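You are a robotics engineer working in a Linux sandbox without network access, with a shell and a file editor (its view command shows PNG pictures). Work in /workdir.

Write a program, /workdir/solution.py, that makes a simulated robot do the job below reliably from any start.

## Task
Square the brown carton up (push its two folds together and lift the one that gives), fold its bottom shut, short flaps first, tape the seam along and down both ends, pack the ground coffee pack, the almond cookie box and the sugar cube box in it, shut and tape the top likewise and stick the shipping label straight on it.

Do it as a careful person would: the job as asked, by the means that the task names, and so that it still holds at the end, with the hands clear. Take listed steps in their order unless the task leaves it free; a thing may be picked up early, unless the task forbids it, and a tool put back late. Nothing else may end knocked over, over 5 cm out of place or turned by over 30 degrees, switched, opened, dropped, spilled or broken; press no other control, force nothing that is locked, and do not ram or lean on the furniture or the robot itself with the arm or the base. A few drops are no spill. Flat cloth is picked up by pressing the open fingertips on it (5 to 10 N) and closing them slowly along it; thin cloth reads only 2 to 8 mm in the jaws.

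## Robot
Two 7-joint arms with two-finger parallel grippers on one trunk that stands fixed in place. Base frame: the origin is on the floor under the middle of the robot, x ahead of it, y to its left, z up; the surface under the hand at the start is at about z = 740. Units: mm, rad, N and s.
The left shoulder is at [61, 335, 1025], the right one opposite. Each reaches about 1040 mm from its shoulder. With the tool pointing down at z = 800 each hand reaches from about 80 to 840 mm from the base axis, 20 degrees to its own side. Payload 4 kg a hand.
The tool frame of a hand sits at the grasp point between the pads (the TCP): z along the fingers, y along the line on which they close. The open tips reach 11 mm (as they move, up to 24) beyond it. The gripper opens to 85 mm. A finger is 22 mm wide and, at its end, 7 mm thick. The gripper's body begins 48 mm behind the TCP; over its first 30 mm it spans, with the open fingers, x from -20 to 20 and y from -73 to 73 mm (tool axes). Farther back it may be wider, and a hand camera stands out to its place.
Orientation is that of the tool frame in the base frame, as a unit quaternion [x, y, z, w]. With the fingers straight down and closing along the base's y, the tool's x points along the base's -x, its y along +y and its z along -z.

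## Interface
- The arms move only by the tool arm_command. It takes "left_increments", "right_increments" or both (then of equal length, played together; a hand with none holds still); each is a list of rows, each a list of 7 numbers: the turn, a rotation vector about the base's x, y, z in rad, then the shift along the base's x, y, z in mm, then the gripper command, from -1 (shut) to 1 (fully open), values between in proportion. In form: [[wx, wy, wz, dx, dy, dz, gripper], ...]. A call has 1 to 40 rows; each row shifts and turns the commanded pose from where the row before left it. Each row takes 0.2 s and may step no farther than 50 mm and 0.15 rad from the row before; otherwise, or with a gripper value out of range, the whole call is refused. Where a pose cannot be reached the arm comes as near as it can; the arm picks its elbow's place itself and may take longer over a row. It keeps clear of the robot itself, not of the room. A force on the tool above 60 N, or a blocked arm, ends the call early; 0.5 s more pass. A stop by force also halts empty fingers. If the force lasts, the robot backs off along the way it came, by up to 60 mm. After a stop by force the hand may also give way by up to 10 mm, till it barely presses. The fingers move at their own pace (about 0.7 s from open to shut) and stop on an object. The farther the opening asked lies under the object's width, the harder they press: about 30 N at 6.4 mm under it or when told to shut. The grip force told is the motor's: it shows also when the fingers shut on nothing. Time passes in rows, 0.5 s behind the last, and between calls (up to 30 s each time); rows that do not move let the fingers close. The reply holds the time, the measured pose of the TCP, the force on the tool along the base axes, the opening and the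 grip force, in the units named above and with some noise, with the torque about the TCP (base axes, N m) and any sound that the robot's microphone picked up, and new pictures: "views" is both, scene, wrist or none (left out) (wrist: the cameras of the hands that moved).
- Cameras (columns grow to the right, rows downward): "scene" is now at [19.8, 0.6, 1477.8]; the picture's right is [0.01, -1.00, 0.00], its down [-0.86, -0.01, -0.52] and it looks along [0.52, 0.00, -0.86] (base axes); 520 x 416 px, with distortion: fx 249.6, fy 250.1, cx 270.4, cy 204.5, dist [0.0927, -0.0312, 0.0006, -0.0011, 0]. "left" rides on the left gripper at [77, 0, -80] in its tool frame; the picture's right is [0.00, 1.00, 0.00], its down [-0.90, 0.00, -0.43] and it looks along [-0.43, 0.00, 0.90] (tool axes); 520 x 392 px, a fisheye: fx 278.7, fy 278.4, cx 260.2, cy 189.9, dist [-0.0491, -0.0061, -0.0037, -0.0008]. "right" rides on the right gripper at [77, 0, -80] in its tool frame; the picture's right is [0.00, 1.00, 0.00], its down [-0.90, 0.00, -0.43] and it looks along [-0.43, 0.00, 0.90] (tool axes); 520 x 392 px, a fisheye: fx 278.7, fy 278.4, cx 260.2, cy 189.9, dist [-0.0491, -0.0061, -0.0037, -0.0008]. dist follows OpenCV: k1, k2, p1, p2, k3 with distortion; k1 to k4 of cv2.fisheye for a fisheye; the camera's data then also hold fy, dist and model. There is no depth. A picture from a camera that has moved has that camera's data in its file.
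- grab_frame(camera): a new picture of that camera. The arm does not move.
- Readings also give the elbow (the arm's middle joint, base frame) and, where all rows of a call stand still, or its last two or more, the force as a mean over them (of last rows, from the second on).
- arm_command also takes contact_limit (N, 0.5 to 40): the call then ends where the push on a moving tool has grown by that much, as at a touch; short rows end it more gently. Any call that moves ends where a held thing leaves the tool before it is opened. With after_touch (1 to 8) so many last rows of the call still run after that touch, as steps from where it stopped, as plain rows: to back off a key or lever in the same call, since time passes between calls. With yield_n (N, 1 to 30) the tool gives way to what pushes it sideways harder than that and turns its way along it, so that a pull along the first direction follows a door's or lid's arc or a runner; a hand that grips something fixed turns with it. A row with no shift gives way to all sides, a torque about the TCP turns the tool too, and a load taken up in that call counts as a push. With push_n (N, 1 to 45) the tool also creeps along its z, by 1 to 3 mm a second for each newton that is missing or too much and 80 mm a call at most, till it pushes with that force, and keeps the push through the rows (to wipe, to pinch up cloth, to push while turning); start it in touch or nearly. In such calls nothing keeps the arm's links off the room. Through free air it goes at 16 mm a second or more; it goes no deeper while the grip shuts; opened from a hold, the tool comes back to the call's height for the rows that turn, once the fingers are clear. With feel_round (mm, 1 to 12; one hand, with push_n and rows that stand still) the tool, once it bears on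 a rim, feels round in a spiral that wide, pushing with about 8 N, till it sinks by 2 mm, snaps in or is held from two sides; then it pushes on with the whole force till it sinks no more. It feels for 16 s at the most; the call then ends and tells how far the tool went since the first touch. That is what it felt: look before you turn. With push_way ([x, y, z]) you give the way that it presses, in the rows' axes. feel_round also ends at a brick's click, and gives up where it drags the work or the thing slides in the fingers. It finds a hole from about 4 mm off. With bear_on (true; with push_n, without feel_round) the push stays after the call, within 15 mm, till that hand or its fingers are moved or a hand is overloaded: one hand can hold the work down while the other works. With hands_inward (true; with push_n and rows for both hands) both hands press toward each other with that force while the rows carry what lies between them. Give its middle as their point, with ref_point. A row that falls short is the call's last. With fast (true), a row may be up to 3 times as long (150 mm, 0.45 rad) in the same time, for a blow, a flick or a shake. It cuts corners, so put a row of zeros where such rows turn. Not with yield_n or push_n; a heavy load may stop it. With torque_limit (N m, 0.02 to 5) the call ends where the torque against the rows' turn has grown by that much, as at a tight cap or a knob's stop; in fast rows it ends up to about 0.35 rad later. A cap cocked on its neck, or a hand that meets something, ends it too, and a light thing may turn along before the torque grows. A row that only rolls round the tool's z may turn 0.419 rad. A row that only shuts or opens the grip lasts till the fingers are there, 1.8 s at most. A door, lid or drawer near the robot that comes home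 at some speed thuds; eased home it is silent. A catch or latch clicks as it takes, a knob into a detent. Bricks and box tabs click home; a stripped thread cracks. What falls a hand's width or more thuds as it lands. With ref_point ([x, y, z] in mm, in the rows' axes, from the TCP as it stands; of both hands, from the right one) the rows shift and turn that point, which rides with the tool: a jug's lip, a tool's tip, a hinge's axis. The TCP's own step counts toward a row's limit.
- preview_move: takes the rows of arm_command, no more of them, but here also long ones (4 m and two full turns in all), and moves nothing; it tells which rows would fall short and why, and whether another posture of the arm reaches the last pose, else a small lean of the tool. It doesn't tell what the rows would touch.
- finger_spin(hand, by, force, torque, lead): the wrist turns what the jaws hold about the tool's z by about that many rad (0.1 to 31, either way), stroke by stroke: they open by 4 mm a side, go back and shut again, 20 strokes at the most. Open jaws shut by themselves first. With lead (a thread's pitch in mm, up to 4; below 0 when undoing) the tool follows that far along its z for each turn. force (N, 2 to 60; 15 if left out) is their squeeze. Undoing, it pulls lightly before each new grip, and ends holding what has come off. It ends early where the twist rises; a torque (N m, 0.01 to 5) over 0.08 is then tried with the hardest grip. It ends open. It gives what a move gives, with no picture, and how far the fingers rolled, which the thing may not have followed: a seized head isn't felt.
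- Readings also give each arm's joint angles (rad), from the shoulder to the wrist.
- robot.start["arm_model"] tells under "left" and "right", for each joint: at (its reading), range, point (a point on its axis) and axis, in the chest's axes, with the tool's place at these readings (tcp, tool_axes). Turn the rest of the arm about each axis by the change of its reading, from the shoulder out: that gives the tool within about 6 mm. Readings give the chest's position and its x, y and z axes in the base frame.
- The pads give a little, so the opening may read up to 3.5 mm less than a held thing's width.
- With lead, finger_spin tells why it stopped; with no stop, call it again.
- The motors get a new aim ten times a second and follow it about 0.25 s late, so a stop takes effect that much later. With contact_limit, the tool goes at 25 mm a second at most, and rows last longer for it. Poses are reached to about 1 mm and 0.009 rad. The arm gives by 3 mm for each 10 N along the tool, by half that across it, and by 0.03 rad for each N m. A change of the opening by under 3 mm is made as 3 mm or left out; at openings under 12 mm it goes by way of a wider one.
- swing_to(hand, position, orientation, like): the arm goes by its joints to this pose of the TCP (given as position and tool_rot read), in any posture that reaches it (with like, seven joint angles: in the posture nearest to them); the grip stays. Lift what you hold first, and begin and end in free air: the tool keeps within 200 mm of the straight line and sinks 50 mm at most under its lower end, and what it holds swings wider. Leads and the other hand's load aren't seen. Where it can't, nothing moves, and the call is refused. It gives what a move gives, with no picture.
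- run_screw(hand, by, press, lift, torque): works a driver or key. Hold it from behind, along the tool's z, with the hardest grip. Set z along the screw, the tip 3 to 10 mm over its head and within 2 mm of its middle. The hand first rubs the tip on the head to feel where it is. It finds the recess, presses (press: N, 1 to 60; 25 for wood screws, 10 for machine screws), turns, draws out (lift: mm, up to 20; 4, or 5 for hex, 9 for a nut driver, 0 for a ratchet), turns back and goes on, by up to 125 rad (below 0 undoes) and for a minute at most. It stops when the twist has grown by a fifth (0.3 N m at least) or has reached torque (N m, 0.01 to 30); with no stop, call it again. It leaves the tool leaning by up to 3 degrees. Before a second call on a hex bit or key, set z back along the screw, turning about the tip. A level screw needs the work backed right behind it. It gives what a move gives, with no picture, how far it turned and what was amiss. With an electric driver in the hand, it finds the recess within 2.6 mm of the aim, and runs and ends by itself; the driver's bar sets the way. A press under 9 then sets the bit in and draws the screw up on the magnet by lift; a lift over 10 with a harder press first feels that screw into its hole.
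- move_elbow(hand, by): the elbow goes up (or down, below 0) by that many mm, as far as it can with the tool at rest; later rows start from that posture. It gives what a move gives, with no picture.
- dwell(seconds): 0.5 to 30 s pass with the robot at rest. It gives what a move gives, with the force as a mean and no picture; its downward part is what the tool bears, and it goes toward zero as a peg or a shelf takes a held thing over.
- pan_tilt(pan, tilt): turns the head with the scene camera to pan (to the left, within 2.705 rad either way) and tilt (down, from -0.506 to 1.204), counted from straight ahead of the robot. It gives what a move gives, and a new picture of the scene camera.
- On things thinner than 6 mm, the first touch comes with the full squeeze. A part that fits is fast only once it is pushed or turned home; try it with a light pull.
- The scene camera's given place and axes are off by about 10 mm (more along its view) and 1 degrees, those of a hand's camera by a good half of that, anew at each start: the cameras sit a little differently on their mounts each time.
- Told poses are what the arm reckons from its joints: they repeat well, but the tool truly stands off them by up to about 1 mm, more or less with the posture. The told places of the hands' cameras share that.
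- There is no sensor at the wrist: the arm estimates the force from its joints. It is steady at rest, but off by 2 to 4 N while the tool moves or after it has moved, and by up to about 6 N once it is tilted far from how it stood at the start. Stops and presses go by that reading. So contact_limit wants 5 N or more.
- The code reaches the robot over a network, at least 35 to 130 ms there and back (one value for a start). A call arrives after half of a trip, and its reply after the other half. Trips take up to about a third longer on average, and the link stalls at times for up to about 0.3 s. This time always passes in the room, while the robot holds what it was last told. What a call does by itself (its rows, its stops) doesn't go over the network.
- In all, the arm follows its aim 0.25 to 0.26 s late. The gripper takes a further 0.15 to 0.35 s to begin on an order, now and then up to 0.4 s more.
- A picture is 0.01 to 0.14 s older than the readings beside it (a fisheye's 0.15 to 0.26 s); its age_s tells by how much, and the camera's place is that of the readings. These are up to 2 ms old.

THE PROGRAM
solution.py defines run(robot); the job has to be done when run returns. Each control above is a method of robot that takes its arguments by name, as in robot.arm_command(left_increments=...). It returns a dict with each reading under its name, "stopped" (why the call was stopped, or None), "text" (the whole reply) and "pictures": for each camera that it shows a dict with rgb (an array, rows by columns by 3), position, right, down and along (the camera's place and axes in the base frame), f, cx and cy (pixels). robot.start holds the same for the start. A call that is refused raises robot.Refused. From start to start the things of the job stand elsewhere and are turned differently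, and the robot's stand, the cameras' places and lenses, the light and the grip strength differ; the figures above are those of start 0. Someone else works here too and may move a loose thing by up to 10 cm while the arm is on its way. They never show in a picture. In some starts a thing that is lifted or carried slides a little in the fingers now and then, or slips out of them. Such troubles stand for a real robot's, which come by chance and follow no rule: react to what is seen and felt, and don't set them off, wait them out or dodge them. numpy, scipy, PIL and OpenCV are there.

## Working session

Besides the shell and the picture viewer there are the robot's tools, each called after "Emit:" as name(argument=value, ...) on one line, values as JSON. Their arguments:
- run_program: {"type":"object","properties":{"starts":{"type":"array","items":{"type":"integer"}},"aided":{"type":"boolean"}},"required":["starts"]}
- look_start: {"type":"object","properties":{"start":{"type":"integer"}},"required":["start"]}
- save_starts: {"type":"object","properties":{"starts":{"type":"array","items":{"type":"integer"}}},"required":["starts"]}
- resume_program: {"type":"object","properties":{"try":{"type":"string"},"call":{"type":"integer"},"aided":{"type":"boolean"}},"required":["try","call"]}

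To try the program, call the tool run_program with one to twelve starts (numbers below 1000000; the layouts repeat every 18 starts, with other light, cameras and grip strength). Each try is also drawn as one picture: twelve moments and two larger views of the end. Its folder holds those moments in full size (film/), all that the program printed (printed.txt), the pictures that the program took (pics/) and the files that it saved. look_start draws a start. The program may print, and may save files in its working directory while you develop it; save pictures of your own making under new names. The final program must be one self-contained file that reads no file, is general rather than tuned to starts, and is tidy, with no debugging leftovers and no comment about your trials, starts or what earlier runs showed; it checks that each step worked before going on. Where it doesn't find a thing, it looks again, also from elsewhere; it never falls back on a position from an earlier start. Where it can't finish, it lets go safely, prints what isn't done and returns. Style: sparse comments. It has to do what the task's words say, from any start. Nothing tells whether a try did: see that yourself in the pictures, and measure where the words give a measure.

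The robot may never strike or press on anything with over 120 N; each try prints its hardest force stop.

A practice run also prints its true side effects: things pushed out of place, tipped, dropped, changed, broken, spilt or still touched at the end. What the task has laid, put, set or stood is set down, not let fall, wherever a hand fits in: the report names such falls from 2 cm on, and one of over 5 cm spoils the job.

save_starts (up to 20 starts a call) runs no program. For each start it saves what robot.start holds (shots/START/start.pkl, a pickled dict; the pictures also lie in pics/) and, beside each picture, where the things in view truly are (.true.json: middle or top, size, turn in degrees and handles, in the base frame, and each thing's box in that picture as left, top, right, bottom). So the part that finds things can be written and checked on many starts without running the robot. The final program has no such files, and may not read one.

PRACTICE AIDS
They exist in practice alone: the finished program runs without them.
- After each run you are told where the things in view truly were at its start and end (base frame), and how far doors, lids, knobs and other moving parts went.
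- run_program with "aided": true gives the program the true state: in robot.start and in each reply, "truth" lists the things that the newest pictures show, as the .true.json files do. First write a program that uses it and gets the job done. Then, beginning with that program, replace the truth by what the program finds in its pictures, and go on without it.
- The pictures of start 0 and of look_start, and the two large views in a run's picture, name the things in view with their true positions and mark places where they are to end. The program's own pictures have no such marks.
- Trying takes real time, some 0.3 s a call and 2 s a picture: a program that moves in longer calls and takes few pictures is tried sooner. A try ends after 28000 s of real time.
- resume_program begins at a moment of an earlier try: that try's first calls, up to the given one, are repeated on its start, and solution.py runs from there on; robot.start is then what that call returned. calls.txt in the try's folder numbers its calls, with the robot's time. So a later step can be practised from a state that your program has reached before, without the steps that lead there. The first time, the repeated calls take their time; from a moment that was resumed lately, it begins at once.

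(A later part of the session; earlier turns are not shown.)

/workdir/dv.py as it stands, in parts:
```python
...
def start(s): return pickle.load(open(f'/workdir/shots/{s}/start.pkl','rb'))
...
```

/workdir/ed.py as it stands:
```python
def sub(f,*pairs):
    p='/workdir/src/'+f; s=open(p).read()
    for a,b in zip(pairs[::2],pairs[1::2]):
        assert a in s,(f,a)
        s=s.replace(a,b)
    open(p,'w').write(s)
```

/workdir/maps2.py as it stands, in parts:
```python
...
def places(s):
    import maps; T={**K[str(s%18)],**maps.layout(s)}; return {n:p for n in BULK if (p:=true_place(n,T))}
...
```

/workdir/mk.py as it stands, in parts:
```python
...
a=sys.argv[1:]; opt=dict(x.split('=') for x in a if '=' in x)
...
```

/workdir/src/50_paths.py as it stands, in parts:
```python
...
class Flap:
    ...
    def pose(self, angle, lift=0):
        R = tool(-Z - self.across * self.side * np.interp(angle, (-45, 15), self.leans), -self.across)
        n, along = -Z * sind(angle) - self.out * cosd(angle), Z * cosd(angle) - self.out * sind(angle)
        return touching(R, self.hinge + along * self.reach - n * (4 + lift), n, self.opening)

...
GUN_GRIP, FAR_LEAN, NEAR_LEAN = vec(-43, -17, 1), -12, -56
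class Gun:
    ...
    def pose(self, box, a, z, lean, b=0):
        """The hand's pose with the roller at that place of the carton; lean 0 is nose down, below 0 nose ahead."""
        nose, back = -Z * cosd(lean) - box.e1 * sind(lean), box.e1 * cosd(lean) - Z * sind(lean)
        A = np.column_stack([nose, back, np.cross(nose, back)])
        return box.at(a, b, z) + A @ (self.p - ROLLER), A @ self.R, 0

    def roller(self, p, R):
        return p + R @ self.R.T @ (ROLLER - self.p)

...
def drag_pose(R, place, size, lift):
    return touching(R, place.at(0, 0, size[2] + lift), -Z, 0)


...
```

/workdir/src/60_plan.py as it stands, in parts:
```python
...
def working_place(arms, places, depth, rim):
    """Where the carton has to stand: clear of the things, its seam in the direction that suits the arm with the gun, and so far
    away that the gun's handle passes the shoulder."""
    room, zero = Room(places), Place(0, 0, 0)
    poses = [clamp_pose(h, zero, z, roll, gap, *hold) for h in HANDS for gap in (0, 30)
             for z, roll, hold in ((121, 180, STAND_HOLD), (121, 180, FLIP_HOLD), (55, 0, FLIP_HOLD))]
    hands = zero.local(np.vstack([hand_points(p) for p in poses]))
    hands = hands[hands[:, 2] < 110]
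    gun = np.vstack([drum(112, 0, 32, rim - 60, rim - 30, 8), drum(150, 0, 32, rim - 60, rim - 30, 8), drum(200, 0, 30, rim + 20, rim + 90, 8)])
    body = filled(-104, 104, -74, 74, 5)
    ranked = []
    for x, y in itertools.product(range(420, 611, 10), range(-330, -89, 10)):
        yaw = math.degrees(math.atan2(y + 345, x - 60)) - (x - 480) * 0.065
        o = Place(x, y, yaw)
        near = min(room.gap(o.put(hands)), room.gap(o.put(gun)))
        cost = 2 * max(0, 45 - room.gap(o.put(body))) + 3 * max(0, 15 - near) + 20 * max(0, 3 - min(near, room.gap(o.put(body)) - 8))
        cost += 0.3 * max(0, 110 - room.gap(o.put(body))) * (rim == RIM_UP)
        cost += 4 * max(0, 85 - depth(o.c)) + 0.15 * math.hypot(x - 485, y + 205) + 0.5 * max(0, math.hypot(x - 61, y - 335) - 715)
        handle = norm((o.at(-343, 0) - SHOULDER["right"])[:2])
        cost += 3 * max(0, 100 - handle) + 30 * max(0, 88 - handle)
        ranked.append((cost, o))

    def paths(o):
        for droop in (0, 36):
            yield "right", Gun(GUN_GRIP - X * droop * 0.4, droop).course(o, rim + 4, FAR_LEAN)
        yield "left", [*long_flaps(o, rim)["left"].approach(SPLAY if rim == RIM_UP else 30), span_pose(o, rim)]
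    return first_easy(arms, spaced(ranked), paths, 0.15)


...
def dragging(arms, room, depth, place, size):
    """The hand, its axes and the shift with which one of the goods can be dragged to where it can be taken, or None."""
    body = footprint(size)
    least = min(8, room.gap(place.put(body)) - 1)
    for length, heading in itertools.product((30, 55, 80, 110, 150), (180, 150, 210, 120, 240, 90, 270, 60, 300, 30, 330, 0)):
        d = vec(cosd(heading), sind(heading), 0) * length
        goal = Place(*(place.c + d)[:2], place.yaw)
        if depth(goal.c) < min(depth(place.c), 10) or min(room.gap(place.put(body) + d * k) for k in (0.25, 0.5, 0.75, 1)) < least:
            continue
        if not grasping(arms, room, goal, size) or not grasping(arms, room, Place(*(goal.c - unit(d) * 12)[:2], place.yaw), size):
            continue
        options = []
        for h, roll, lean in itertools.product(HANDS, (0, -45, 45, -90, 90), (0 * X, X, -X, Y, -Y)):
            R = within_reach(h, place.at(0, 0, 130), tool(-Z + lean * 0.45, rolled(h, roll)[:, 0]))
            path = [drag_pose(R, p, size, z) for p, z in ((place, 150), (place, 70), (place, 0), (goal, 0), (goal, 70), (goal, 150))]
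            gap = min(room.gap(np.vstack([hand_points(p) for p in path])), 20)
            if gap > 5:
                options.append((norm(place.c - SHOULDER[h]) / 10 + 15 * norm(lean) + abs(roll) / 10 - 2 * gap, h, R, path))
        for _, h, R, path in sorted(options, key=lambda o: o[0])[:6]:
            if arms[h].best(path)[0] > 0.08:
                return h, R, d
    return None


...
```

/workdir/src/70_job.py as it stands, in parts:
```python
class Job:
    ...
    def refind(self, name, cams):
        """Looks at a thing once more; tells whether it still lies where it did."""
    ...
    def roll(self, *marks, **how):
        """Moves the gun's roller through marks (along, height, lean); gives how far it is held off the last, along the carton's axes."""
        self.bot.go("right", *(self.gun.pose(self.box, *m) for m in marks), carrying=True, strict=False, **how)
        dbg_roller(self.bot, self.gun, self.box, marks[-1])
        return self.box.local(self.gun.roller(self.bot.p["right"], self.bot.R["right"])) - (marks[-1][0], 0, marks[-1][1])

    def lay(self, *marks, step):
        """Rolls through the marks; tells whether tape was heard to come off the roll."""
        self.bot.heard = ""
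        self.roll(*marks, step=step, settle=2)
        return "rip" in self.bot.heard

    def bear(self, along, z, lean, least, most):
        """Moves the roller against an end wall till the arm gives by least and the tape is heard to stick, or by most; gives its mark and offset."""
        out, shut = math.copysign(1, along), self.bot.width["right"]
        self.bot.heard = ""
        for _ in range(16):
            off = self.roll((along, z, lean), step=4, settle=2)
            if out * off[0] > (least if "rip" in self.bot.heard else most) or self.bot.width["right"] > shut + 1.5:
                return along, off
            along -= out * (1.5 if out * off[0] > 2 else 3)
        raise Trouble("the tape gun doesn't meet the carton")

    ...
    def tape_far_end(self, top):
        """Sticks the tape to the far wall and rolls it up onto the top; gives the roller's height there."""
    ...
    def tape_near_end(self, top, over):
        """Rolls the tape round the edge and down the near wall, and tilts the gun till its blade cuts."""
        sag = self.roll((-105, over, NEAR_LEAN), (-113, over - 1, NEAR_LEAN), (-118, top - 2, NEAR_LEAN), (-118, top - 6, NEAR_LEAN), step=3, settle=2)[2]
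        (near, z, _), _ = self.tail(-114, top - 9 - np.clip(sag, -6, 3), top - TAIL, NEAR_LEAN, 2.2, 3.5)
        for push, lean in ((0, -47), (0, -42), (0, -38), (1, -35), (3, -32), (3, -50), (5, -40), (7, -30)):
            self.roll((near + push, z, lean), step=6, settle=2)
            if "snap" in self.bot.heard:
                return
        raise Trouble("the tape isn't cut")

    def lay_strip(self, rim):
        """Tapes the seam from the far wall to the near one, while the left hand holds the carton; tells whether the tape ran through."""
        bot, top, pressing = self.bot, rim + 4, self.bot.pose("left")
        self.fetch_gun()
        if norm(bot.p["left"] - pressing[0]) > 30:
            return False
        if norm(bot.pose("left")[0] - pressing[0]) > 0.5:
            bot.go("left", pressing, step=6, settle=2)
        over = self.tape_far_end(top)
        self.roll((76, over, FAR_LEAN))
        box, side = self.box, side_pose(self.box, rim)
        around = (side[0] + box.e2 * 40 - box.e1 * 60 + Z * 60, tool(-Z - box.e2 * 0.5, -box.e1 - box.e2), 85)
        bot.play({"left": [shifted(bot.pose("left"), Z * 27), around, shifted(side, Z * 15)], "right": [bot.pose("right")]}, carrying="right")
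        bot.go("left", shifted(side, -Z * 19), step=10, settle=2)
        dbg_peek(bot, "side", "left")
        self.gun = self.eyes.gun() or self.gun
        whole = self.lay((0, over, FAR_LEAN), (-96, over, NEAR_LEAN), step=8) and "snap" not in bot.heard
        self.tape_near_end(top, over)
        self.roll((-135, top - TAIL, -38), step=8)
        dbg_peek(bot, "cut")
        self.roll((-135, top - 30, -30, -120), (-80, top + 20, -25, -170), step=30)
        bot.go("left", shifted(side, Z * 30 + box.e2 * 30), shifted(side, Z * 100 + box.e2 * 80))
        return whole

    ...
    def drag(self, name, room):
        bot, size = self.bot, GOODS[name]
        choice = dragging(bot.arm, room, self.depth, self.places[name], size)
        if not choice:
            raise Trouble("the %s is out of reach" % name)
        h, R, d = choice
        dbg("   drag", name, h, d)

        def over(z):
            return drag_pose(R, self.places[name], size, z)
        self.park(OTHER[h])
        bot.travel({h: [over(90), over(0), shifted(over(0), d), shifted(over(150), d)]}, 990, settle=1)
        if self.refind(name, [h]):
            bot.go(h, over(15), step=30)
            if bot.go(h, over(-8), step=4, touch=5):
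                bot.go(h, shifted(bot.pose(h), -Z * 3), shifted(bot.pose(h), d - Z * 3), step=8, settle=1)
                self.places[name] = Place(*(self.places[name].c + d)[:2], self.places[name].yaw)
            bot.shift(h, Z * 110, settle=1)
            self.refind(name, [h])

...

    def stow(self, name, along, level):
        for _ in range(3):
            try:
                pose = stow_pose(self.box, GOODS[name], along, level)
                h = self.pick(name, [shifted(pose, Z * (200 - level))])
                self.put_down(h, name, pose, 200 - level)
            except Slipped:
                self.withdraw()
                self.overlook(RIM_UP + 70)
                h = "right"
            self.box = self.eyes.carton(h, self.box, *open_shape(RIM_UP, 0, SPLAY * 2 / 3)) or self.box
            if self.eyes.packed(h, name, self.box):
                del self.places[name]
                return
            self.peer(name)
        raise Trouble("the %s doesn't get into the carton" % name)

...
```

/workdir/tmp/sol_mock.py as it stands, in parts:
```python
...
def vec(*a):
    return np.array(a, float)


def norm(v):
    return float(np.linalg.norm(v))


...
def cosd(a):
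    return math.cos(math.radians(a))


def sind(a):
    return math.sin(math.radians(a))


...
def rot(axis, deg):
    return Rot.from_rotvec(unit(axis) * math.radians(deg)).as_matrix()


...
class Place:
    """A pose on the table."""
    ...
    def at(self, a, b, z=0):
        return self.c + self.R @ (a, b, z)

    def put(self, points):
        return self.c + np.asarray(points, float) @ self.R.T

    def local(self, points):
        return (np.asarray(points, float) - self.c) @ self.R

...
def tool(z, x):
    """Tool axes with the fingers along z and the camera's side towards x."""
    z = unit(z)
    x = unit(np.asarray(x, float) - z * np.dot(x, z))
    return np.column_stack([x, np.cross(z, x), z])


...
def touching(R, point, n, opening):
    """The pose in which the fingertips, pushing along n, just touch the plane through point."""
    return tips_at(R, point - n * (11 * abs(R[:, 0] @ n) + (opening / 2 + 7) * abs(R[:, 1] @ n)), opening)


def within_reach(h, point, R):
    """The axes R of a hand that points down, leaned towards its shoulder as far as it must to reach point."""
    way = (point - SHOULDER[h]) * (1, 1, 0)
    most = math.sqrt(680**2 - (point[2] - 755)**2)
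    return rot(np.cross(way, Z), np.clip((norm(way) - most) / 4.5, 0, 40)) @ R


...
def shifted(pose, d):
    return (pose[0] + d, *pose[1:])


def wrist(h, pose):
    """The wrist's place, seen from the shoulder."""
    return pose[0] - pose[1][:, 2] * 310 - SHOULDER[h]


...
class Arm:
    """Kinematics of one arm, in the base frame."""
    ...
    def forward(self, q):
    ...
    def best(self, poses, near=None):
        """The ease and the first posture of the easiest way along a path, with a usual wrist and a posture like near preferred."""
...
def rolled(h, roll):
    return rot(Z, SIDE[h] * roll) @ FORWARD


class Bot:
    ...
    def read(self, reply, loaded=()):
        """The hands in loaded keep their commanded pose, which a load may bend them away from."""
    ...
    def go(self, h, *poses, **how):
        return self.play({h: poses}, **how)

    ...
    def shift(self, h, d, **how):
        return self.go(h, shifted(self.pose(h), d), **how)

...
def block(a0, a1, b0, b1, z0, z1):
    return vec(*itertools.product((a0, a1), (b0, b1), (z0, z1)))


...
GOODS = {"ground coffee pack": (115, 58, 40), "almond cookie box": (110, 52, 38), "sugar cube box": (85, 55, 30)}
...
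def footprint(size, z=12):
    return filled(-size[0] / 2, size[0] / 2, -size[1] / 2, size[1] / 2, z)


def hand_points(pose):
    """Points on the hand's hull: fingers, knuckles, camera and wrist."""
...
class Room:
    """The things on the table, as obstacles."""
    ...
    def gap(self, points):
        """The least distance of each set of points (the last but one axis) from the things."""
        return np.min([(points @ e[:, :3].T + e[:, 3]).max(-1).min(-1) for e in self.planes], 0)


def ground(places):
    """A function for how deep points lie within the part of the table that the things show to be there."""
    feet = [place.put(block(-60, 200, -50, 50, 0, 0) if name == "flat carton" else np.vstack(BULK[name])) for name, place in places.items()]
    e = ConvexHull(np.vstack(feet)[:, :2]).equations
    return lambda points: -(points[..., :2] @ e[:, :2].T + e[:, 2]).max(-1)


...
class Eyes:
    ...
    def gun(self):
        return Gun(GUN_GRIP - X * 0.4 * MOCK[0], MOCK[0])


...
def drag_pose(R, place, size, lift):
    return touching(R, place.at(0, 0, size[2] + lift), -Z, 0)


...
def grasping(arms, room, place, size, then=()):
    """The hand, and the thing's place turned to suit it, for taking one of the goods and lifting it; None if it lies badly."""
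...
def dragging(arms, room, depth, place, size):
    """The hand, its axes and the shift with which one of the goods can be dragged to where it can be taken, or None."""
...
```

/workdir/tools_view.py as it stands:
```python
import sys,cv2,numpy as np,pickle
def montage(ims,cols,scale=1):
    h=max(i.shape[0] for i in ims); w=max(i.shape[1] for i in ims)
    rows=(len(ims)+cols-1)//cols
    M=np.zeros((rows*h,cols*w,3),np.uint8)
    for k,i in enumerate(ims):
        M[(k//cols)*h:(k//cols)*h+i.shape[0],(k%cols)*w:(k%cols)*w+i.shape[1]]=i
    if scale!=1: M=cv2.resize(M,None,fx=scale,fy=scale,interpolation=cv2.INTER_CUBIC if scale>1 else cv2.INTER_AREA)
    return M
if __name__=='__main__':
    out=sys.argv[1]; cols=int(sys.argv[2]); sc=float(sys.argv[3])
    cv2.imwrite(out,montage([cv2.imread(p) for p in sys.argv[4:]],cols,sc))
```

```bash
cd /workdir; cp -r src tmp/src_046; python3 mk.py out=tmp/sol_dev.py; cat > tmp/wd.py <<'E'
import sys; sys.path.insert(0,'/workdir'); sys.path.insert(0,'/workdir/tmp')
import dv, numpy as np, sol_dev as m
for s in (0,5,17):
    st=dv.start(s); a=m.Arm(st,'right'); print(s,a.range[3],st['chest position'],a.point[1].round())
    for q4 in (0.1,0.3,0.5,2.4,2.45,2.5,2.55):
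        q=np.array([-0.5,0.7,-1,q4,0.5,1.5,0]); p,R,_,_=a.forward(q); print('  ',q4,round(m.norm(m.wrist('right',(p,R)))),end='')
    print()
E
python3 tmp/wd.py; cat dv.py | head -30; grep -n "def layout" -A14 maps.py
```

```text
2093 lines
0 [0.03 2.53] [0.0, 0.0, 1024.9] [  58. -335. 1025.]
   0.1 732   0.3 724   0.5 709   2.4 277   2.45 262   2.5 246   2.55 230
5 [0.03 2.53] [0.1, -0.1, 1024.8] [  58. -335. 1025.]
   0.1 732   0.3 724   0.5 709   2.4 277   2.45 262   2.5 246   2.55 230
17 [0.03 2.53] [-0.2, 0.1, 1024.9] [  63. -334. 1025.]
   0.1 732   0.3 724   0.5 709   2.4 277   2.45 262   2.5 246   2.55 230
import json,glob,os,sys
exec(open('/workdir/dev/base.py').read()); exec(open('/workdir/dev/cam.py').read())
from tools_view import montage
def loadpic(path):
    path=path.replace('.png','')
    d=json.load(open(path+'.json')); d['rgb']=cv2.imread(path+'.png')[...,::-1].copy(); return d
def load(path): return View(loadpic(path))
def plane(v,o,ex,ey,rx,ry,res=0.25,grid=10):
    a=np.arange(rx[0],rx[1],res); b=np.arange(ry[1],ry[0],-res)
    P=np.asarray(o,float)+a[None,:,None]*np.asarray(ex,float)+b[:,None,None]*np.asarray(ey,float)
    im=v.sample(P)[...,::-1].copy()
    if grid:
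        ov=im.copy()
        for g in range(int(np.ceil(rx[0]/grid))*grid,int(rx[1]),grid):
            c=int(round((g-rx[0])/res)); cv2.line(ov,(c,0),(c,im.shape[0]),(255,255,0) if g%(5*grid) else (0,255,0),1)
            if g%(2*grid)==0: cv2.putText(im,str(g),(c+2,12),0,0.4,(0,255,255),1); cv2.putText(ov,str(g),(c+2,12),0,0.4,(0,255,255),1)
        for g in range(int(np.ceil(ry[0]/grid))*grid,int(ry[1]),grid):
            c=int(round((ry[1]-g)/res)); cv2.line(ov,(0,c),(im.shape[1],c),(255,255,0) if g%(5*grid) else (0,255,0),1)
            if g%(2*grid)==0: cv2.putText(im,str(g),(2,c-2),0,0.4,(0,255,255),1); cv2.putText(ov,str(g),(2,c-2),0,0.4,(0,255,255),1)
        im=cv2.addWeighted(im,0.7,ov,0.3,0)
    return im
def save(n,im): cv2.imwrite('/workdir/tmp/'+n+'.png',im)
exec(open('/workdir/dev/kin.py').read())
import pickle
def start(s): return pickle.load(open(f'/workdir/shots/{s}/start.pkl','rb'))
def things(s):
    T={}
    for c in ('scene','left','right'):
        for t in json.load(open(f'/workdir/shots/{s}/pics/000_{c}.true.json'))['things']: T[t['name']]=t
    return T
3:def layout(s):
4-    T=things(s)
5-    for k in range(1,12):
6-        if os.path.exists(f'/workdir/shots/{s+18*k}'):
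7-            for n,t in things(s+18*k).items(): T.setdefault(n,t)
8-    if 'brown carton' not in T:
9-        t=T.get('brown carton inside')
10-        if t:
11-            hh=np.cross(Z,rot(Z,t['yaw'])[:,0]); T['brown carton']=dict(centre=list(vec(*t.get('centre',t.get('top')))+hh*44.5),yaw=t['yaw'])
12-    return T
13-def rect(c,yaw,a0,a1,b0,b1):
14-    R=rot(Z,yaw)[:2,:2]; return np.array([[a0,b0],[a1,b0],[a1,b1],[a0,b1]])@R.T+np.array(c[:2])
15-def draw(s,sc=0.27):
16-    T=layout(s); im=np.full((int(860*sc),int(1150*sc),3),255,np.uint8)
17-    px=lambda P:np.stack([(450-P[...,1])*sc,(1020-P[...,0])*sc],-1).astype(np.int32)
```

```bash
cd /workdir; cat > tmp/e1.py <<'E'
exec(open('/workdir/ed.py').read())
sub('50_paths.py','''    def roller(self, p, R):''','''    def slewed(self, pose):
        """The pose, turned about the roller by the few degrees that may be needed to keep the wrist off the shoulder."""
        roller = self.roller(*pose[:2])
        poses = [(roller + turn @ (pose[0] - roller), turn @ pose[1], 0) for turn in (rot(Z, a) for a in np.linspace(0, 5, 21))]
        return next((pose for pose in poses if norm(wrist("right", pose)) > 250), poses[-1])

    def roller(self, p, R):''')
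sub('70_job.py','''self.bot.go("right", *(self.gun.pose(self.box, *m) for m in marks), carrying''','''self.bot.go("right", *(self.gun.slewed(self.gun.pose(self.box, *m)) for m in marks), carrying''',
'''        self.bot.heard = ""
        self.roll(*marks, step=step, settle=2)
        return "rip" in self.bot.heard
''','''        since = len(self.bot.heard)
        self.roll(*marks, step=step, settle=2)
        return "rip" in self.bot.heard[since:]
''',
'''        out, shut = math.copysign(1, along), self.bot.width["right"]
        self.bot.heard = ""
''','''        out, shut, since = math.copysign(1, along), self.bot.width["right"], len(self.bot.heard)
''',
'''(least if "rip" in self.bot.heard else most)''','''(least if "rip" in self.bot.heard[since:] else most)''',
'''        """Rolls the tape round the edge and down the near wall, and tilts the gun till its blade cuts."""''',
'''        """Rolls the tape round the edge and down the near wall, and tilts the gun till its blade cuts; tells whether it stayed whole till then."""''',
'''        for push, lean in ((0, -47),''','''        whole = "snap" not in self.bot.heard
        for push, lean in ((0, -47),''',
'''            if "snap" in self.bot.heard:
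                return
''','''            if self.bot.heard.rfind("snap") > self.bot.heard.rfind("rip"):
                return whole
''',
'''        whole = self.lay((0, over, FAR_LEAN), (-96, over, NEAR_LEAN), step=8) and "snap" not in bot.heard
        self.tape_near_end(top, over)
''','''        along = self.lay((0, over, FAR_LEAN), (-96, over - 1.5, NEAR_LEAN), step=8)
        whole = self.tape_near_end(top, over - 1.5) and along
''',
'''        over = self.tape_far_end(top)
''','''        bot.heard = ""
        over = self.tape_far_end(top)
''')
sub('60_plan.py','- (x - 480) * 0.065','- (x - 495) * 0.065')
E
python3 tmp/e1.py; grep -h "snap" runs/04[346]_*/log.txt | sed -e 's/^#[0-9]* //' -e 's/:.*heard=/ /' | sort | uniq -c | sort -rn | head -20
```

```text
     52 tape_near_end snap
      3 let_go snap
      2 tape snap
      2 tail snap
      2 tail rip, snap, rip
      1 tail snap, rip
      1 lower_gun snap
      1 lay_strip snap
```

```bash
cd /workdir; cat src/45_truth.py | sed -n 1,30p; cat tmp/moves.py | head -40; grep -h "found\|aside\|drag" runs/046_start232/log.txt | head -12
```

```text
def true_place(name, T):
    if name == "flat carton":
        t = T.get("brown carton")
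        return t and Place(*t["centre"][:2], t["yaw"])
    t = T.get({"tape gun": "red tape gun", "label": "shipping label", "leaflet": "carton leaflet"}.get(name, name))
    if not t:
        return None
    if name == "leaflet":
        return Place(*t["centre"][:2], t["yaw"] + 90).moved(-96, 0)
    return Place(*t["centre"][:2], t["yaw"] + 90 * (name == "label"))


def true_box(T, lying=False):
    f = T.get("brown carton")
    if not f:
        return None
    yaw = wrap(f["yaw"] + 90 * lying, 180)
    walls = [t for n, t in T.items() if n.endswith("wall")]
    if lying and walls:
        yaw = wrap(math.degrees(math.atan2(*walls[0]["axis"][1::-1])), 180)
    return Place(*f["centre"][:2], yaw).moved(0, -72)


class Eyes:
    """Stand-in that takes the pictures but reads the truth."""

    def __init__(self, bot):
        self.bot = bot
import re,glob,math
n=0
for r in sorted(glob.glob('runs/0[34]*_*')):
    try: L=open(r+'/log.txt').read().split('\n')
    except: continue
    last={};st=None;ev=[];call='';mx=0
    for l in L:
        m=re.match(r'== (\d+)',l)
        if m: st=m[1]; mx=int(st)
        m=re.match(r'#\d+ (\w+)',l)
        if m: call=m[1]
        m=re.match(r'   found (.*?) (-?\d+) (-?\d+) (-?[\d.]+) q ([\d.]+)',l)
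        if m and float(m[5])>0.4 and m[1] not in('leaflet',):
            p=(int(m[2]),int(m[3]))
            if m[1] in last and math.dist(p,last[m[1]])>20 and call not in('slide','put_down','drag','aim_label','stick_label','label'): ev.append('%s@%s/%s %.0f'%(m[1].split()[-2 if ' ' in m[1] else 0],st,call,math.dist(p,last[m[1]])))
            last[m[1]]=p
        m=re.match(r'   carton q ([\d.]+) moved (\S+) (\S+) (\S+)',l)
        if m and math.hypot(float(m[2]),float(m[3]))>22: ev.append('CARTON@%s/%s %s %s'%(st,call,m[2],m[3]))
    if mx>=10: n+=1
    if ev: print(r[5:],mx,ev)
print(n)
   found ground coffee pack 385 -15 1.6 q 0.86 ERR -0.2 0.2 -0.4
   found almond cookie box 518 -39 158.3 q 0.77 ERR 1.1 -0.6 -0.7
   found sugar cube box 519 96 41.9 q 0.71 ERR -0.1 -0.1 -2.1
   found label 625 26 -0.7 q 0.82 ERR -0.4 0.5 -0.7
   found tape gun 498 -566 5.2 q 0.91 ERR 4.5 1.2 0.2
   found flat carton 455 -193 -89.9 q 0.95 ERR -1.7 4.7 0.1
   found leaflet 745 -293 0.2 q 0.00 
   found flat carton 451 -195 -89.1 q 0.93 ERR -0.0 1.1 0.9
   found flat carton 417 -203 -90.6 q 0.93 ERR 8.0 -33.2 -0.6
   found flat carton 417 -203 -91.5 q 0.92 ERR 7.6 -32.7 -1.5
   found tape gun 496 -567 5.0 q 0.85 ERR 2.3 0.5 -0.0
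   found tape gun 497 -570 4.6 q 0.84 ERR 1.8 0.2 -0.4
```

```bash
cd /workdir; sed -n 162,187p src/05_dbg.py; ls runs/046_start232; ls runs/04[346]_*/stage7.txt | wc -l
```

```text
def dbg_stage(job, k, name):
    JOB[0] = job
    if RESUME:
        state = pickle.loads(base64.b64decode(RESUME))
        if k < state["k"]:
            return True
        if k == state["k"]:
            job.bot.robot.calls = COUNT[0] = state["calls"]
            job.places = {n: Place(*v) for n, v in state["places"].items()}
            job.box = state["box"] and Place(*state["box"])
            job.depth = ground({n: Place(*v) for n, v in state["first"].items()})
            job.first = state["first"]
            job.bot.aim, job.bot.grip = state["aim"], state["grip"]
            job.eyes.__dict__.update(state["eyes"])
            job.eyes.samples = {h: [0] * 9 for h in HANDS}
    flat = {n: (*p.c[:2], p.yaw) for n, p in job.places.items()}
    if k == 1:
        job.first = flat
    state = dict(k=k, calls=COUNT[0], places=flat, box=job.box and (*job.box.c[:2], job.box.yaw), first=getattr(job, "first", None),
                 aim=job.bot.aim, grip=job.bot.grip, eyes={a: v for a, v in job.eyes.__dict__.items() if a in ("error", "cast")})
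    with open("stage%d.txt" % k, "w") as f:
        f.write(base64.b64encode(pickle.dumps(state)).decode())
    dbg("== %d %s  call %d t=%.0f" % (k, name, COUNT[0], job.bot.last["t"]), job.box and "box %.0f %.0f %.1f" % (*job.box.c[:2], job.box.yaw) or "")
    return k >= UNTIL


calls.txt
film
film.png
log.txt
pics
printed.txt
seen.jsonl
solution.py
stage0.txt
stage1.txt
stage2.txt
stage3.txt
stage4.txt
stage5.txt
stage6.txt
stage7.txt
30
```

```bash
cd /workdir; cat > tmp/goods.py <<'E'
import sys,glob,pickle,base64,time,random; sys.path.insert(0,'/workdir'); sys.path.insert(0,'/workdir/tmp')
import dv, numpy as np, importlib
m=importlib.import_module(sys.argv[1]); m.dbg=lambda *a:None
def state(r):
    s=pickle.loads(base64.b64decode(open(r+'/stage7.txt').read()))
    return {n:m.Place(*v) for n,v in s['places'].items()},m.Place(*s['box']),m.ground({n:m.Place(*v) for n,v in s['first'].items()})
def arms(r):
    st=dv.start(int(r.split('start')[1])%18); return {h:m.Arm(st,h) for h in m.HANDS}
def solid(places,box):
    room=m.Room(places); room.planes.append(m.ConvexHull(box.put(m.block(-104,104,-74,74,0,100))).equations); return room
if __name__=='__main__':
    runs=sorted(glob.glob('/workdir/runs/04[46]_*/stage7.txt')); part=int(sys.argv[2]); N=int(sys.argv[3]); out=[]
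    for i,f in enumerate(runs):
        if i%2!=part: continue
        r=f[:-11]; places,box,depth=state(r); A=arms(r); rnd=random.Random(i)
        for k,(name,size) in enumerate(m.GOODS.items()):
            oth={n:p for n,p in places.items() if n not in list(m.GOODS)[:k+1]}
            for _ in range(N):
                while True:
                    a,d=rnd.uniform(0,360),rnd.uniform(60,100); p=places[name]
                    p=m.Place(p.c[0]+d*m.cosd(a),p.c[1]+d*m.sind(a),p.yaw+rnd.uniform(-10,10))
                    if solid(oth,box).gap(p.put(m.footprint(size)))>10 and p.c[0]>330: break
                room=m.Room({**oth,'open carton':box}); t=time.time()
                res='grasp' if m.grasping(A,room,p,size) else 'drag' if m.dragging(A,room,depth,p,size) else 'FAIL'
                out.append(res)
                if res=='FAIL': print(r[14:],name.split()[1],p.c[:2].round(),round(p.yaw),'local',box.local(p.c)[:2].round(),'gap carton %.0f others %.0f'%(solid({'label':m.Place(3000,0,0)},box).gap(p.put(m.footprint(size))),m.Room(oth).gap(p.put(m.footprint(size)))),'%.1fs'%(time.time()-t),flush=True)
    print({k:out.count(k) for k in set(out)})
E
python3 tmp/goods.py sol_dev 0 6 > tmp/g0 & python3 tmp/goods.py sol_dev 1 6 > tmp/g1; wait; cat tmp/g0 tmp/g1
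```

```text
044_start224 coffee [503. -37.] 96 local [ 52. 146.] gap carton 12 others 12 0.1s
044_start224 cube [551. -51.] 9 local [ 96. 123.] gap carton 20 others 59 1.0s
044_start224 cube [573. -58.] -10 local [116. 111.] gap carton 11 others 58 0.6s
046_start233 coffee [ 361. -103.] 25 local [-107.  132.] gap carton 27 others 75 0.1s
046_start233 coffee [430. -80.] 21 local [-35. 139.] gap carton 28 others 28 0.2s
046_start233 coffee [393. -94.] 21 local [-74. 134.] gap carton 23 others 55 0.2s
{'grasp': 154, 'drag': 56, 'FAIL': 6}
044_start221 coffee [475. -65.] 7 local [-24. 141.] gap carton 34 others 110 0.3s
044_start228 cube [433. -84.] -70 local [  6. 145.] gap carton 27 others 165 0.8s
046_start232 coffee [ 417. -102.] 7 local [-67. 140.] gap carton 31 others 17 0.2s
046_start240 coffee [481. -78.] 167 local [-11. 139.] gap carton 14 others 124 0.4s
{'grasp': 152, 'drag': 42, 'FAIL': 4}
```

```bash
cd /workdir; cat > tmp/e2.py <<'E'
exec(open('/workdir/ed.py').read())
sub('50_paths.py','''    return touching(R, place.at(0, 0, size[2] + lift), -Z, 0)
''','''    """Shut fingertips over one of the goods; all but the last bit of their way down runs along the fingers."""
    return touching(R, place.at(0, 0, size[2] + lift) + R[:, 2] * (1, 1, 0) / R[2, 2] * np.clip(lift - 15, 0, 100), -Z, 0)
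''')
sub('60_plan.py','''(0 * X, X, -X, Y, -Y)):
            R = within_reach(h, place.at(0, 0, 130), tool(-Z + lean * 0.45, rolled(h, roll)[:, 0]))''','''leans):
            R = within_reach(h, place.at(0, 0, 130), tool(-Z + lean, rolled(h, roll)[:, 0]))''',
'''+ 15 * norm(lean) +''','''+ 35 * norm(lean) +''',
'''    least = min(8, room.gap(place.put(body)) - 1)
''','''    least = min(8, room.gap(place.put(body)) - 1)
    leans = [0 * X] + [way * slope for slope in (0.45, 0.8) for way in (X, -X, Y, -Y)]
''')
sub('70_job.py','''[over(90), over(0), shifted(over(0), d), shifted(over(150), d)]''','''[over(110), over(0), shifted(over(0), d), shifted(over(110), d)]''',
'''            bot.shift(h, Z * 110, settle=1)
            self.refind(name, [h])''','''            bot.go(h, over(15), over(110), settle=1)
            self.refind(name, [h])''')
sub('60_plan.py','((place, 150), (place, 70), (place, 0), (goal, 0), (goal, 70), (goal, 150))','((place, 180), (place, 110), (place, 55), (place, 0), (goal, 0), (goal, 110), (goal, 180))')
E
python3 tmp/e2.py; python3 mk.py out=tmp/sol_dev.py; python3 tmp/goods.py sol_dev 0 6 > tmp/g0 & python3 tmp/goods.py sol_dev 1 6 > tmp/g1; wait; cat tmp/g0 tmp/g1
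```

```text
2102 lines
044_start224 coffee [503. -37.] 96 local [ 52. 146.] gap carton 12 others 12 0.1s
046_start233 coffee [ 361. -103.] 25 local [-107.  132.] gap carton 27 others 75 0.1s
{'grasp': 154, 'drag': 60, 'FAIL': 2}
{'grasp': 152, 'drag': 46}
```

```bash
cd /workdir; cat > tmp/g232.py <<'E'
import sys; sys.argv=['x','sol_dev']; exec(open('/workdir/tmp/goods.py').read().split("if __name__")[0])
for r,pl in (('/workdir/runs/046_start232',(375,-110,1)),('/workdir/runs/046_start233',(361,-103,25))):
    places,box,depth=state(r); A=arms(r); name='ground coffee pack'; size=m.GOODS[name]; p=m.Place(*pl)
    room=m.Room({**{n:v for n,v in places.items() if n!=name},'open carton':box})
    print({n:(v.c[:2].round().tolist(),round(v.yaw)) for n,v in places.items()}, 'depth',depth(p.c),'gap',room.gap(p.put(m.footprint(size))))
    c=m.dragging(A,room,depth,p,size); print(c and (c[0],c[1][:,2].round(2),c[2]))
    body=m.footprint(size)
    for L in (30,55,80,110,150):
        s=''
        for hd in (180,150,120,90,60,30,210):
            d=m.vec(m.cosd(hd),m.sind(hd),0)*L; g=m.Place(*(p.c+d)[:2],p.yaw)
            s+=' | %d: dep %.0f gap %.0f %s'%(hd,depth(g.c),min(room.gap(p.put(body)+d*k) for k in (.25,.5,.75,1)),'G' if m.grasping(A,room,g,size) else '-')
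        print(L,s)
E
python3 tmp/g232.py
```

```text
{'leaflet': ([745.0, -293.0], 0), 'ground coffee pack': ([385.0, -15.0], 2), 'almond cookie box': ([518.0, -39.0], 158), 'sugar cube box': ([519.0, 96.0], 42), 'label': ([625.0, 26.0], -1), 'tape gun': ([497.0, -570.0], 5)} depth 44.63910219777944 gap 22.02879586584703
None
30  | 180: dep 15 gap 24 - | 150: dep 19 gap 27 - | 120: dep 31 gap 29 - | 90: dep 46 gap 21 - | 60: dep 61 gap 14 - | 30: dep 71 gap 20 - | 210: dep 18 gap 14 -
55  | 180: dep -10 gap 25 - | 150: dep -2 gap 31 G | 120: dep 19 gap 32 G | 90: dep 47 gap 20 - | 60: dep 74 gap 2 - | 30: dep 93 gap 1 - | 210: dep -4 gap 8 -
80  | 180: dep -35 gap 26 G | 150: dep -23 gap 35 G | 120: dep 7 gap 31 G | 90: dep 47 gap 23 G | 60: dep 87 gap -9 - | 30: dep 115 gap -12 - | 210: dep -26 gap 11 -
110  | 180: dep -65 gap 28 G | 150: dep -49 gap 40 G | 120: dep -7 gap 32 G | 90: dep 37 gap 20 G | 60: dep 79 gap -12 G | 30: dep 135 gap -12 - | 210: dep -52 gap 8 G
150  | 180: dep -105 gap 30 G | 150: dep -83 gap 46 G | 120: dep -26 gap 38 G | 90: dep 3 gap 23 G | 60: dep 61 gap -12 - | 30: dep 136 gap -12 - | 210: dep -88 gap 12 G
{'leaflet': ([787.0, -146.0], -7), 'ground coffee pack': ([369.0, -17.0], 29), 'almond cookie box': ([368.0, 95.0], 167), 'sugar cube box': ([517.0, 26.0], 67), 'label': ([654.0, 38.0], 1), 'tape gun': ([533.0, -533.0], 12)} depth 43.629982115418954 gap 21.390473260958686
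None
30  | 180: dep 14 gap 23 - | 150: dep 20 gap 26 - | 120: dep 32 gap 28 - | 90: dep 48 gap 28 - | 60: dep 62 gap 26 - | 30: dep 71 gap 21 - | 210: dep 16 gap 18 -
55  | 180: dep -11 gap 24 - | 150: dep 0 gap 30 G | 120: dep 23 gap 34 - | 90: dep 51 gap 29 - | 60: dep 78 gap 26 - | 30: dep 95 gap 21 - | 210: dep -7 gap 16 -
80  | 180: dep -36 gap 28 G | 150: dep -19 gap 34 G | 120: dep 14 gap 37 G | 90: dep 55 gap 32 G | 60: dep 93 gap 22 - | 30: dep 118 gap 11 - | 210: dep -31 gap 17 -
110  | 180: dep -65 gap 32 G | 150: dep -43 gap 39 G | 120: dep 1 gap 30 G | 90: dep 55 gap 3 G | 60: dep 111 gap 5 G | 30: dep 146 gap -12 - | 210: dep -58 gap 16 G
150  | 180: dep -105 gap 34 G | 150: dep -74 gap 45 G | 120: dep -21 gap 0 G | 90: dep 54 gap -12 - | 60: dep 96 gap -12 - | 30: dep 147 gap -12 - | 210: dep -96 gap 14 G
```

```bash
cd /workdir; cat > tmp/g232b.py <<'E'
import sys; sys.argv=['x','sol_dev']; exec(open('/workdir/tmp/goods.py').read().split("if __name__")[0])
import itertools
X,Y,Z=m.X,m.Y,m.Z
for r,pl in (('/workdir/runs/046_start232',(375,-110,1)),):
    places,box,depth=state(r); A=arms(r); name='ground coffee pack'; size=m.GOODS[name]; place=m.Place(*pl)
    room=m.Room({**{n:v for n,v in places.items() if n!=name},'open carton':box}); goal=m.Place(375,0,1)
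    leans = [0 * X] + [way * slope for slope in (0.45, 0.8) for way in (X, -X, Y, -Y)]
    for h in m.HANDS:
      for lean in leans:
        s=''
        for roll in (0,-45,45,-90,90):
            R = m.within_reach(h, place.at(0, 0, 130), m.tool(-Z + lean, m.rolled(h, roll)[:, 0]))
            path = [m.drag_pose(R, p, size, z) for p, z in ((place, 180), (place, 110), (place, 55), (place, 0), (goal, 0), (goal, 110), (goal, 180))]
            gap = min(room.gap(np.vstack([m.hand_points(p) for p in path])), 20)
            s+=' | %3.0f %s'%(gap,'%.2f'%A[h].best(path)[0] if gap>5 else '    ')
        print(h[0],lean[:2],s)
E
python3 tmp/g232b.py
```

```text
l [0. 0.]  | -26      | -33      | -20      | -13      | -13     
l [0.45 0.  ]  |   1      |  -2      |  -3      |  -6      |  -6     
l [-0.45 -0.  ]  | -36      | -57      | -42      | -43      | -43     
l [0.   0.45]  | -48      | -57      | -33      | -41      | -41     
l [-0.   -0.45]  |  -7      |  -6      |  -6      |  -1      |  -0     
l [0.8 0. ]  |  20 0.14 |  20 0.14 |  16 0.02 |  16 0.13 |  16 0.13
l [-0.8 -0. ]  | -46      | -70      | -37      | -53      | -48     
l [0.  0.8]  | -65      | -60      | -35      | -37      | -37     
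l [-0.  -0.8]  |  20 0.26 |  14 0.25 |  20 0.25 |  20 0.25 |  20 0.25
r [0. 0.]  | -26      | -20      | -33      | -13      | -13     
r [0.45 0.  ]  |   1      |  -3      |  -2      |  -6      |  -6     
r [-0.45 -0.  ]  | -36      | -42      | -57      | -43      | -43     
r [0.   0.45]  | -48      | -33      | -57      | -41      | -41     
r [-0.   -0.45]  |  -7      |  -6      |  -6      |  -0      |  -1     
r [0.8 0. ]  |  20 0.03 |  16 0.03 |  20 0.01 |  16 0.07 |  16 0.02
r [-0.8 -0. ]  | -46      | -37      | -70      | -48      | -53     
r [0.  0.8]  | -65      | -35      | -60      | -37      | -37     
r [-0.  -0.8]  |  20 -1.00 |  20 -1.00 |  14 -1.00 |  20 -1.00 |  20 -1.00
```

```bash
cd /workdir; cat > tmp/e3.py <<'E'
exec(open('/workdir/ed.py').read())
sub('60_plan.py','''sorted(options, key=lambda o: o[0])[:6]:
            if arms[h].best(path)[0] > 0.08:
                return h, R, d''','''sorted(options, key=lambda o: o[0])[:24]:
            if arms[h].best(path)[0] > 0.08:
                return h, R, d''')
sub('70_job.py','''    def stow(self, name, along, level):
        for _ in range(3):''','''    def stow(self, name, along, level):
        for _ in range(6):''')
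E
python3 tmp/e3.py; python3 mk.py out=tmp/sol_dev.py; sed -i 's/gap(p.put(m.footprint(size)))>10/gap(p.put(m.footprint(size)))>5/' tmp/goods.py; python3 tmp/goods.py sol_dev 0 12 > tmp/g0 & python3 tmp/goods.py sol_dev 1 12 > tmp/g1; wait; cat tmp/g0 tmp/g1; python3 tmp/g232.py | grep -v dep
```

```text
2102 lines
044_start224 coffee [503. -37.] 96 local [ 52. 146.] gap carton 12 others 12 0.1s
046_start233 coffee [ 361. -103.] 25 local [-107.  132.] gap carton 27 others 75 0.1s
{'grasp': 305, 'FAIL': 2, 'drag': 125}
046_start232 coffee [424. -98.] 11 local [-59. 143.] gap carton 38 others 8 0.0s
046_start240 coffee [545.  78.] 161 local [ 88. 277.] gap carton 148 others 9 0.0s
046_start240 cube [802. -49.] 77 local [308.  94.] gap carton 160 others 24 5.4s
046_start240 cube [768. -30.] 76 local [280. 120.] gap carton 132 others 29 2.6s
046_start240 cube [819. -61.] 80 local [323.  79.] gap carton 177 others 11 0.1s
{'grasp': 294, 'drag': 97, 'FAIL': 5}
('left', array([ 0.  , -0.62, -0.78]), array([-27.5 ,  47.63,   0.  ]))
None
```

```bash
cd /workdir; sed -i 's/itertools.product((30, 55, 80, 110, 150), (180/itertools.product((30, 50, 70, 90, 115, 150), (180/' src/60_plan.py; python3 tmp/moves.py | cut -c1-220; grep -l "left the tool" runs/04[346]_*/log.txt | wc -l;  grep -h "left the tool" runs/04[0-46]_*/log.txt | sed -e 's/^#[0-9]* //' -e 's/:.*STOP row [0-9]*//' | cut -c1-60 | sort | uniq -c
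```

```text
034_start64 4 ['tape@4/fetch_gun 72', 'tape@4/fetch_gun 72', 'tape@4/fetch_gun 75', 'tape@4/fetch_gun 68', 'tape@4/fetch_gun 69']
041_start6 11 ['CARTON@6/see_open -1.7 -26.4', 'label@10/take_label 348']
042_start6 11 ['label@10/take_label 335']
042_start9 4 ['tape@4/peer 547', 'tape@4/peer 359']
043_start199 11 ['label@10/take_label 282']
043_start200 9 ['coffee@7/pick 85']
043_start201 9 ['CARTON@6/see_open -1.2 23.9', 'coffee@7/pick 62']
043_start203 1 ['flat@1/take_folds 141', 'flat@1/take_folds 141', 'flat@1/take_folds 141']
043_start206 9 ['CARTON@6/see_open -0.1 -26.9']
043_start207 11 ['label@10/take_label 412']
044_start216 11 ['CARTON@6/see_open -0.3 27.5']
044_start224 11 ['CARTON@6/see_open -1.9 23.7']
044_start231 11 ['tape@4/fetch_gun 21', 'CARTON@6/see_open -4.7 24.8']
045_start9 0 ['tape@None/peer 542', 'tape@None/peer 525']
046_start232 7 ['coffee@7/pick 98']
046_start233 11 ['CARTON@6/see_open -3.9 26.2']
046_start235 11 ['cube@7/pick 65']
046_start238 11 ['CARTON@6/see_open -2.9 23.6']
046_start241 11 ['tape@9/lower_gun 100', 'tape@9/lower_gun 109']
046_start242 11 ['cube@7/pick 100']
33
31
     59 carry (left hand): the held thing left the tool; the command
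     18 carry (right hand): the held thing left the tool; the comman
      1 fetch_gun (right hand): the held thing left the tool; the co
     19 lay_strip (left hand): the held thing left the tool; the com
      2 let_go (left hand): the held thing left the tool; the comman
      3 pick (left hand): the held thing left the tool; the commande
      1 put_down (left hand): the held thing left the tool; the comm
      1 tail (left hand): the held thing left the tool; the commande
     38 tape (left hand): the held thing left the tool; the commande
      1 tape_far_end (right hand): the held thing left the tool; the
```

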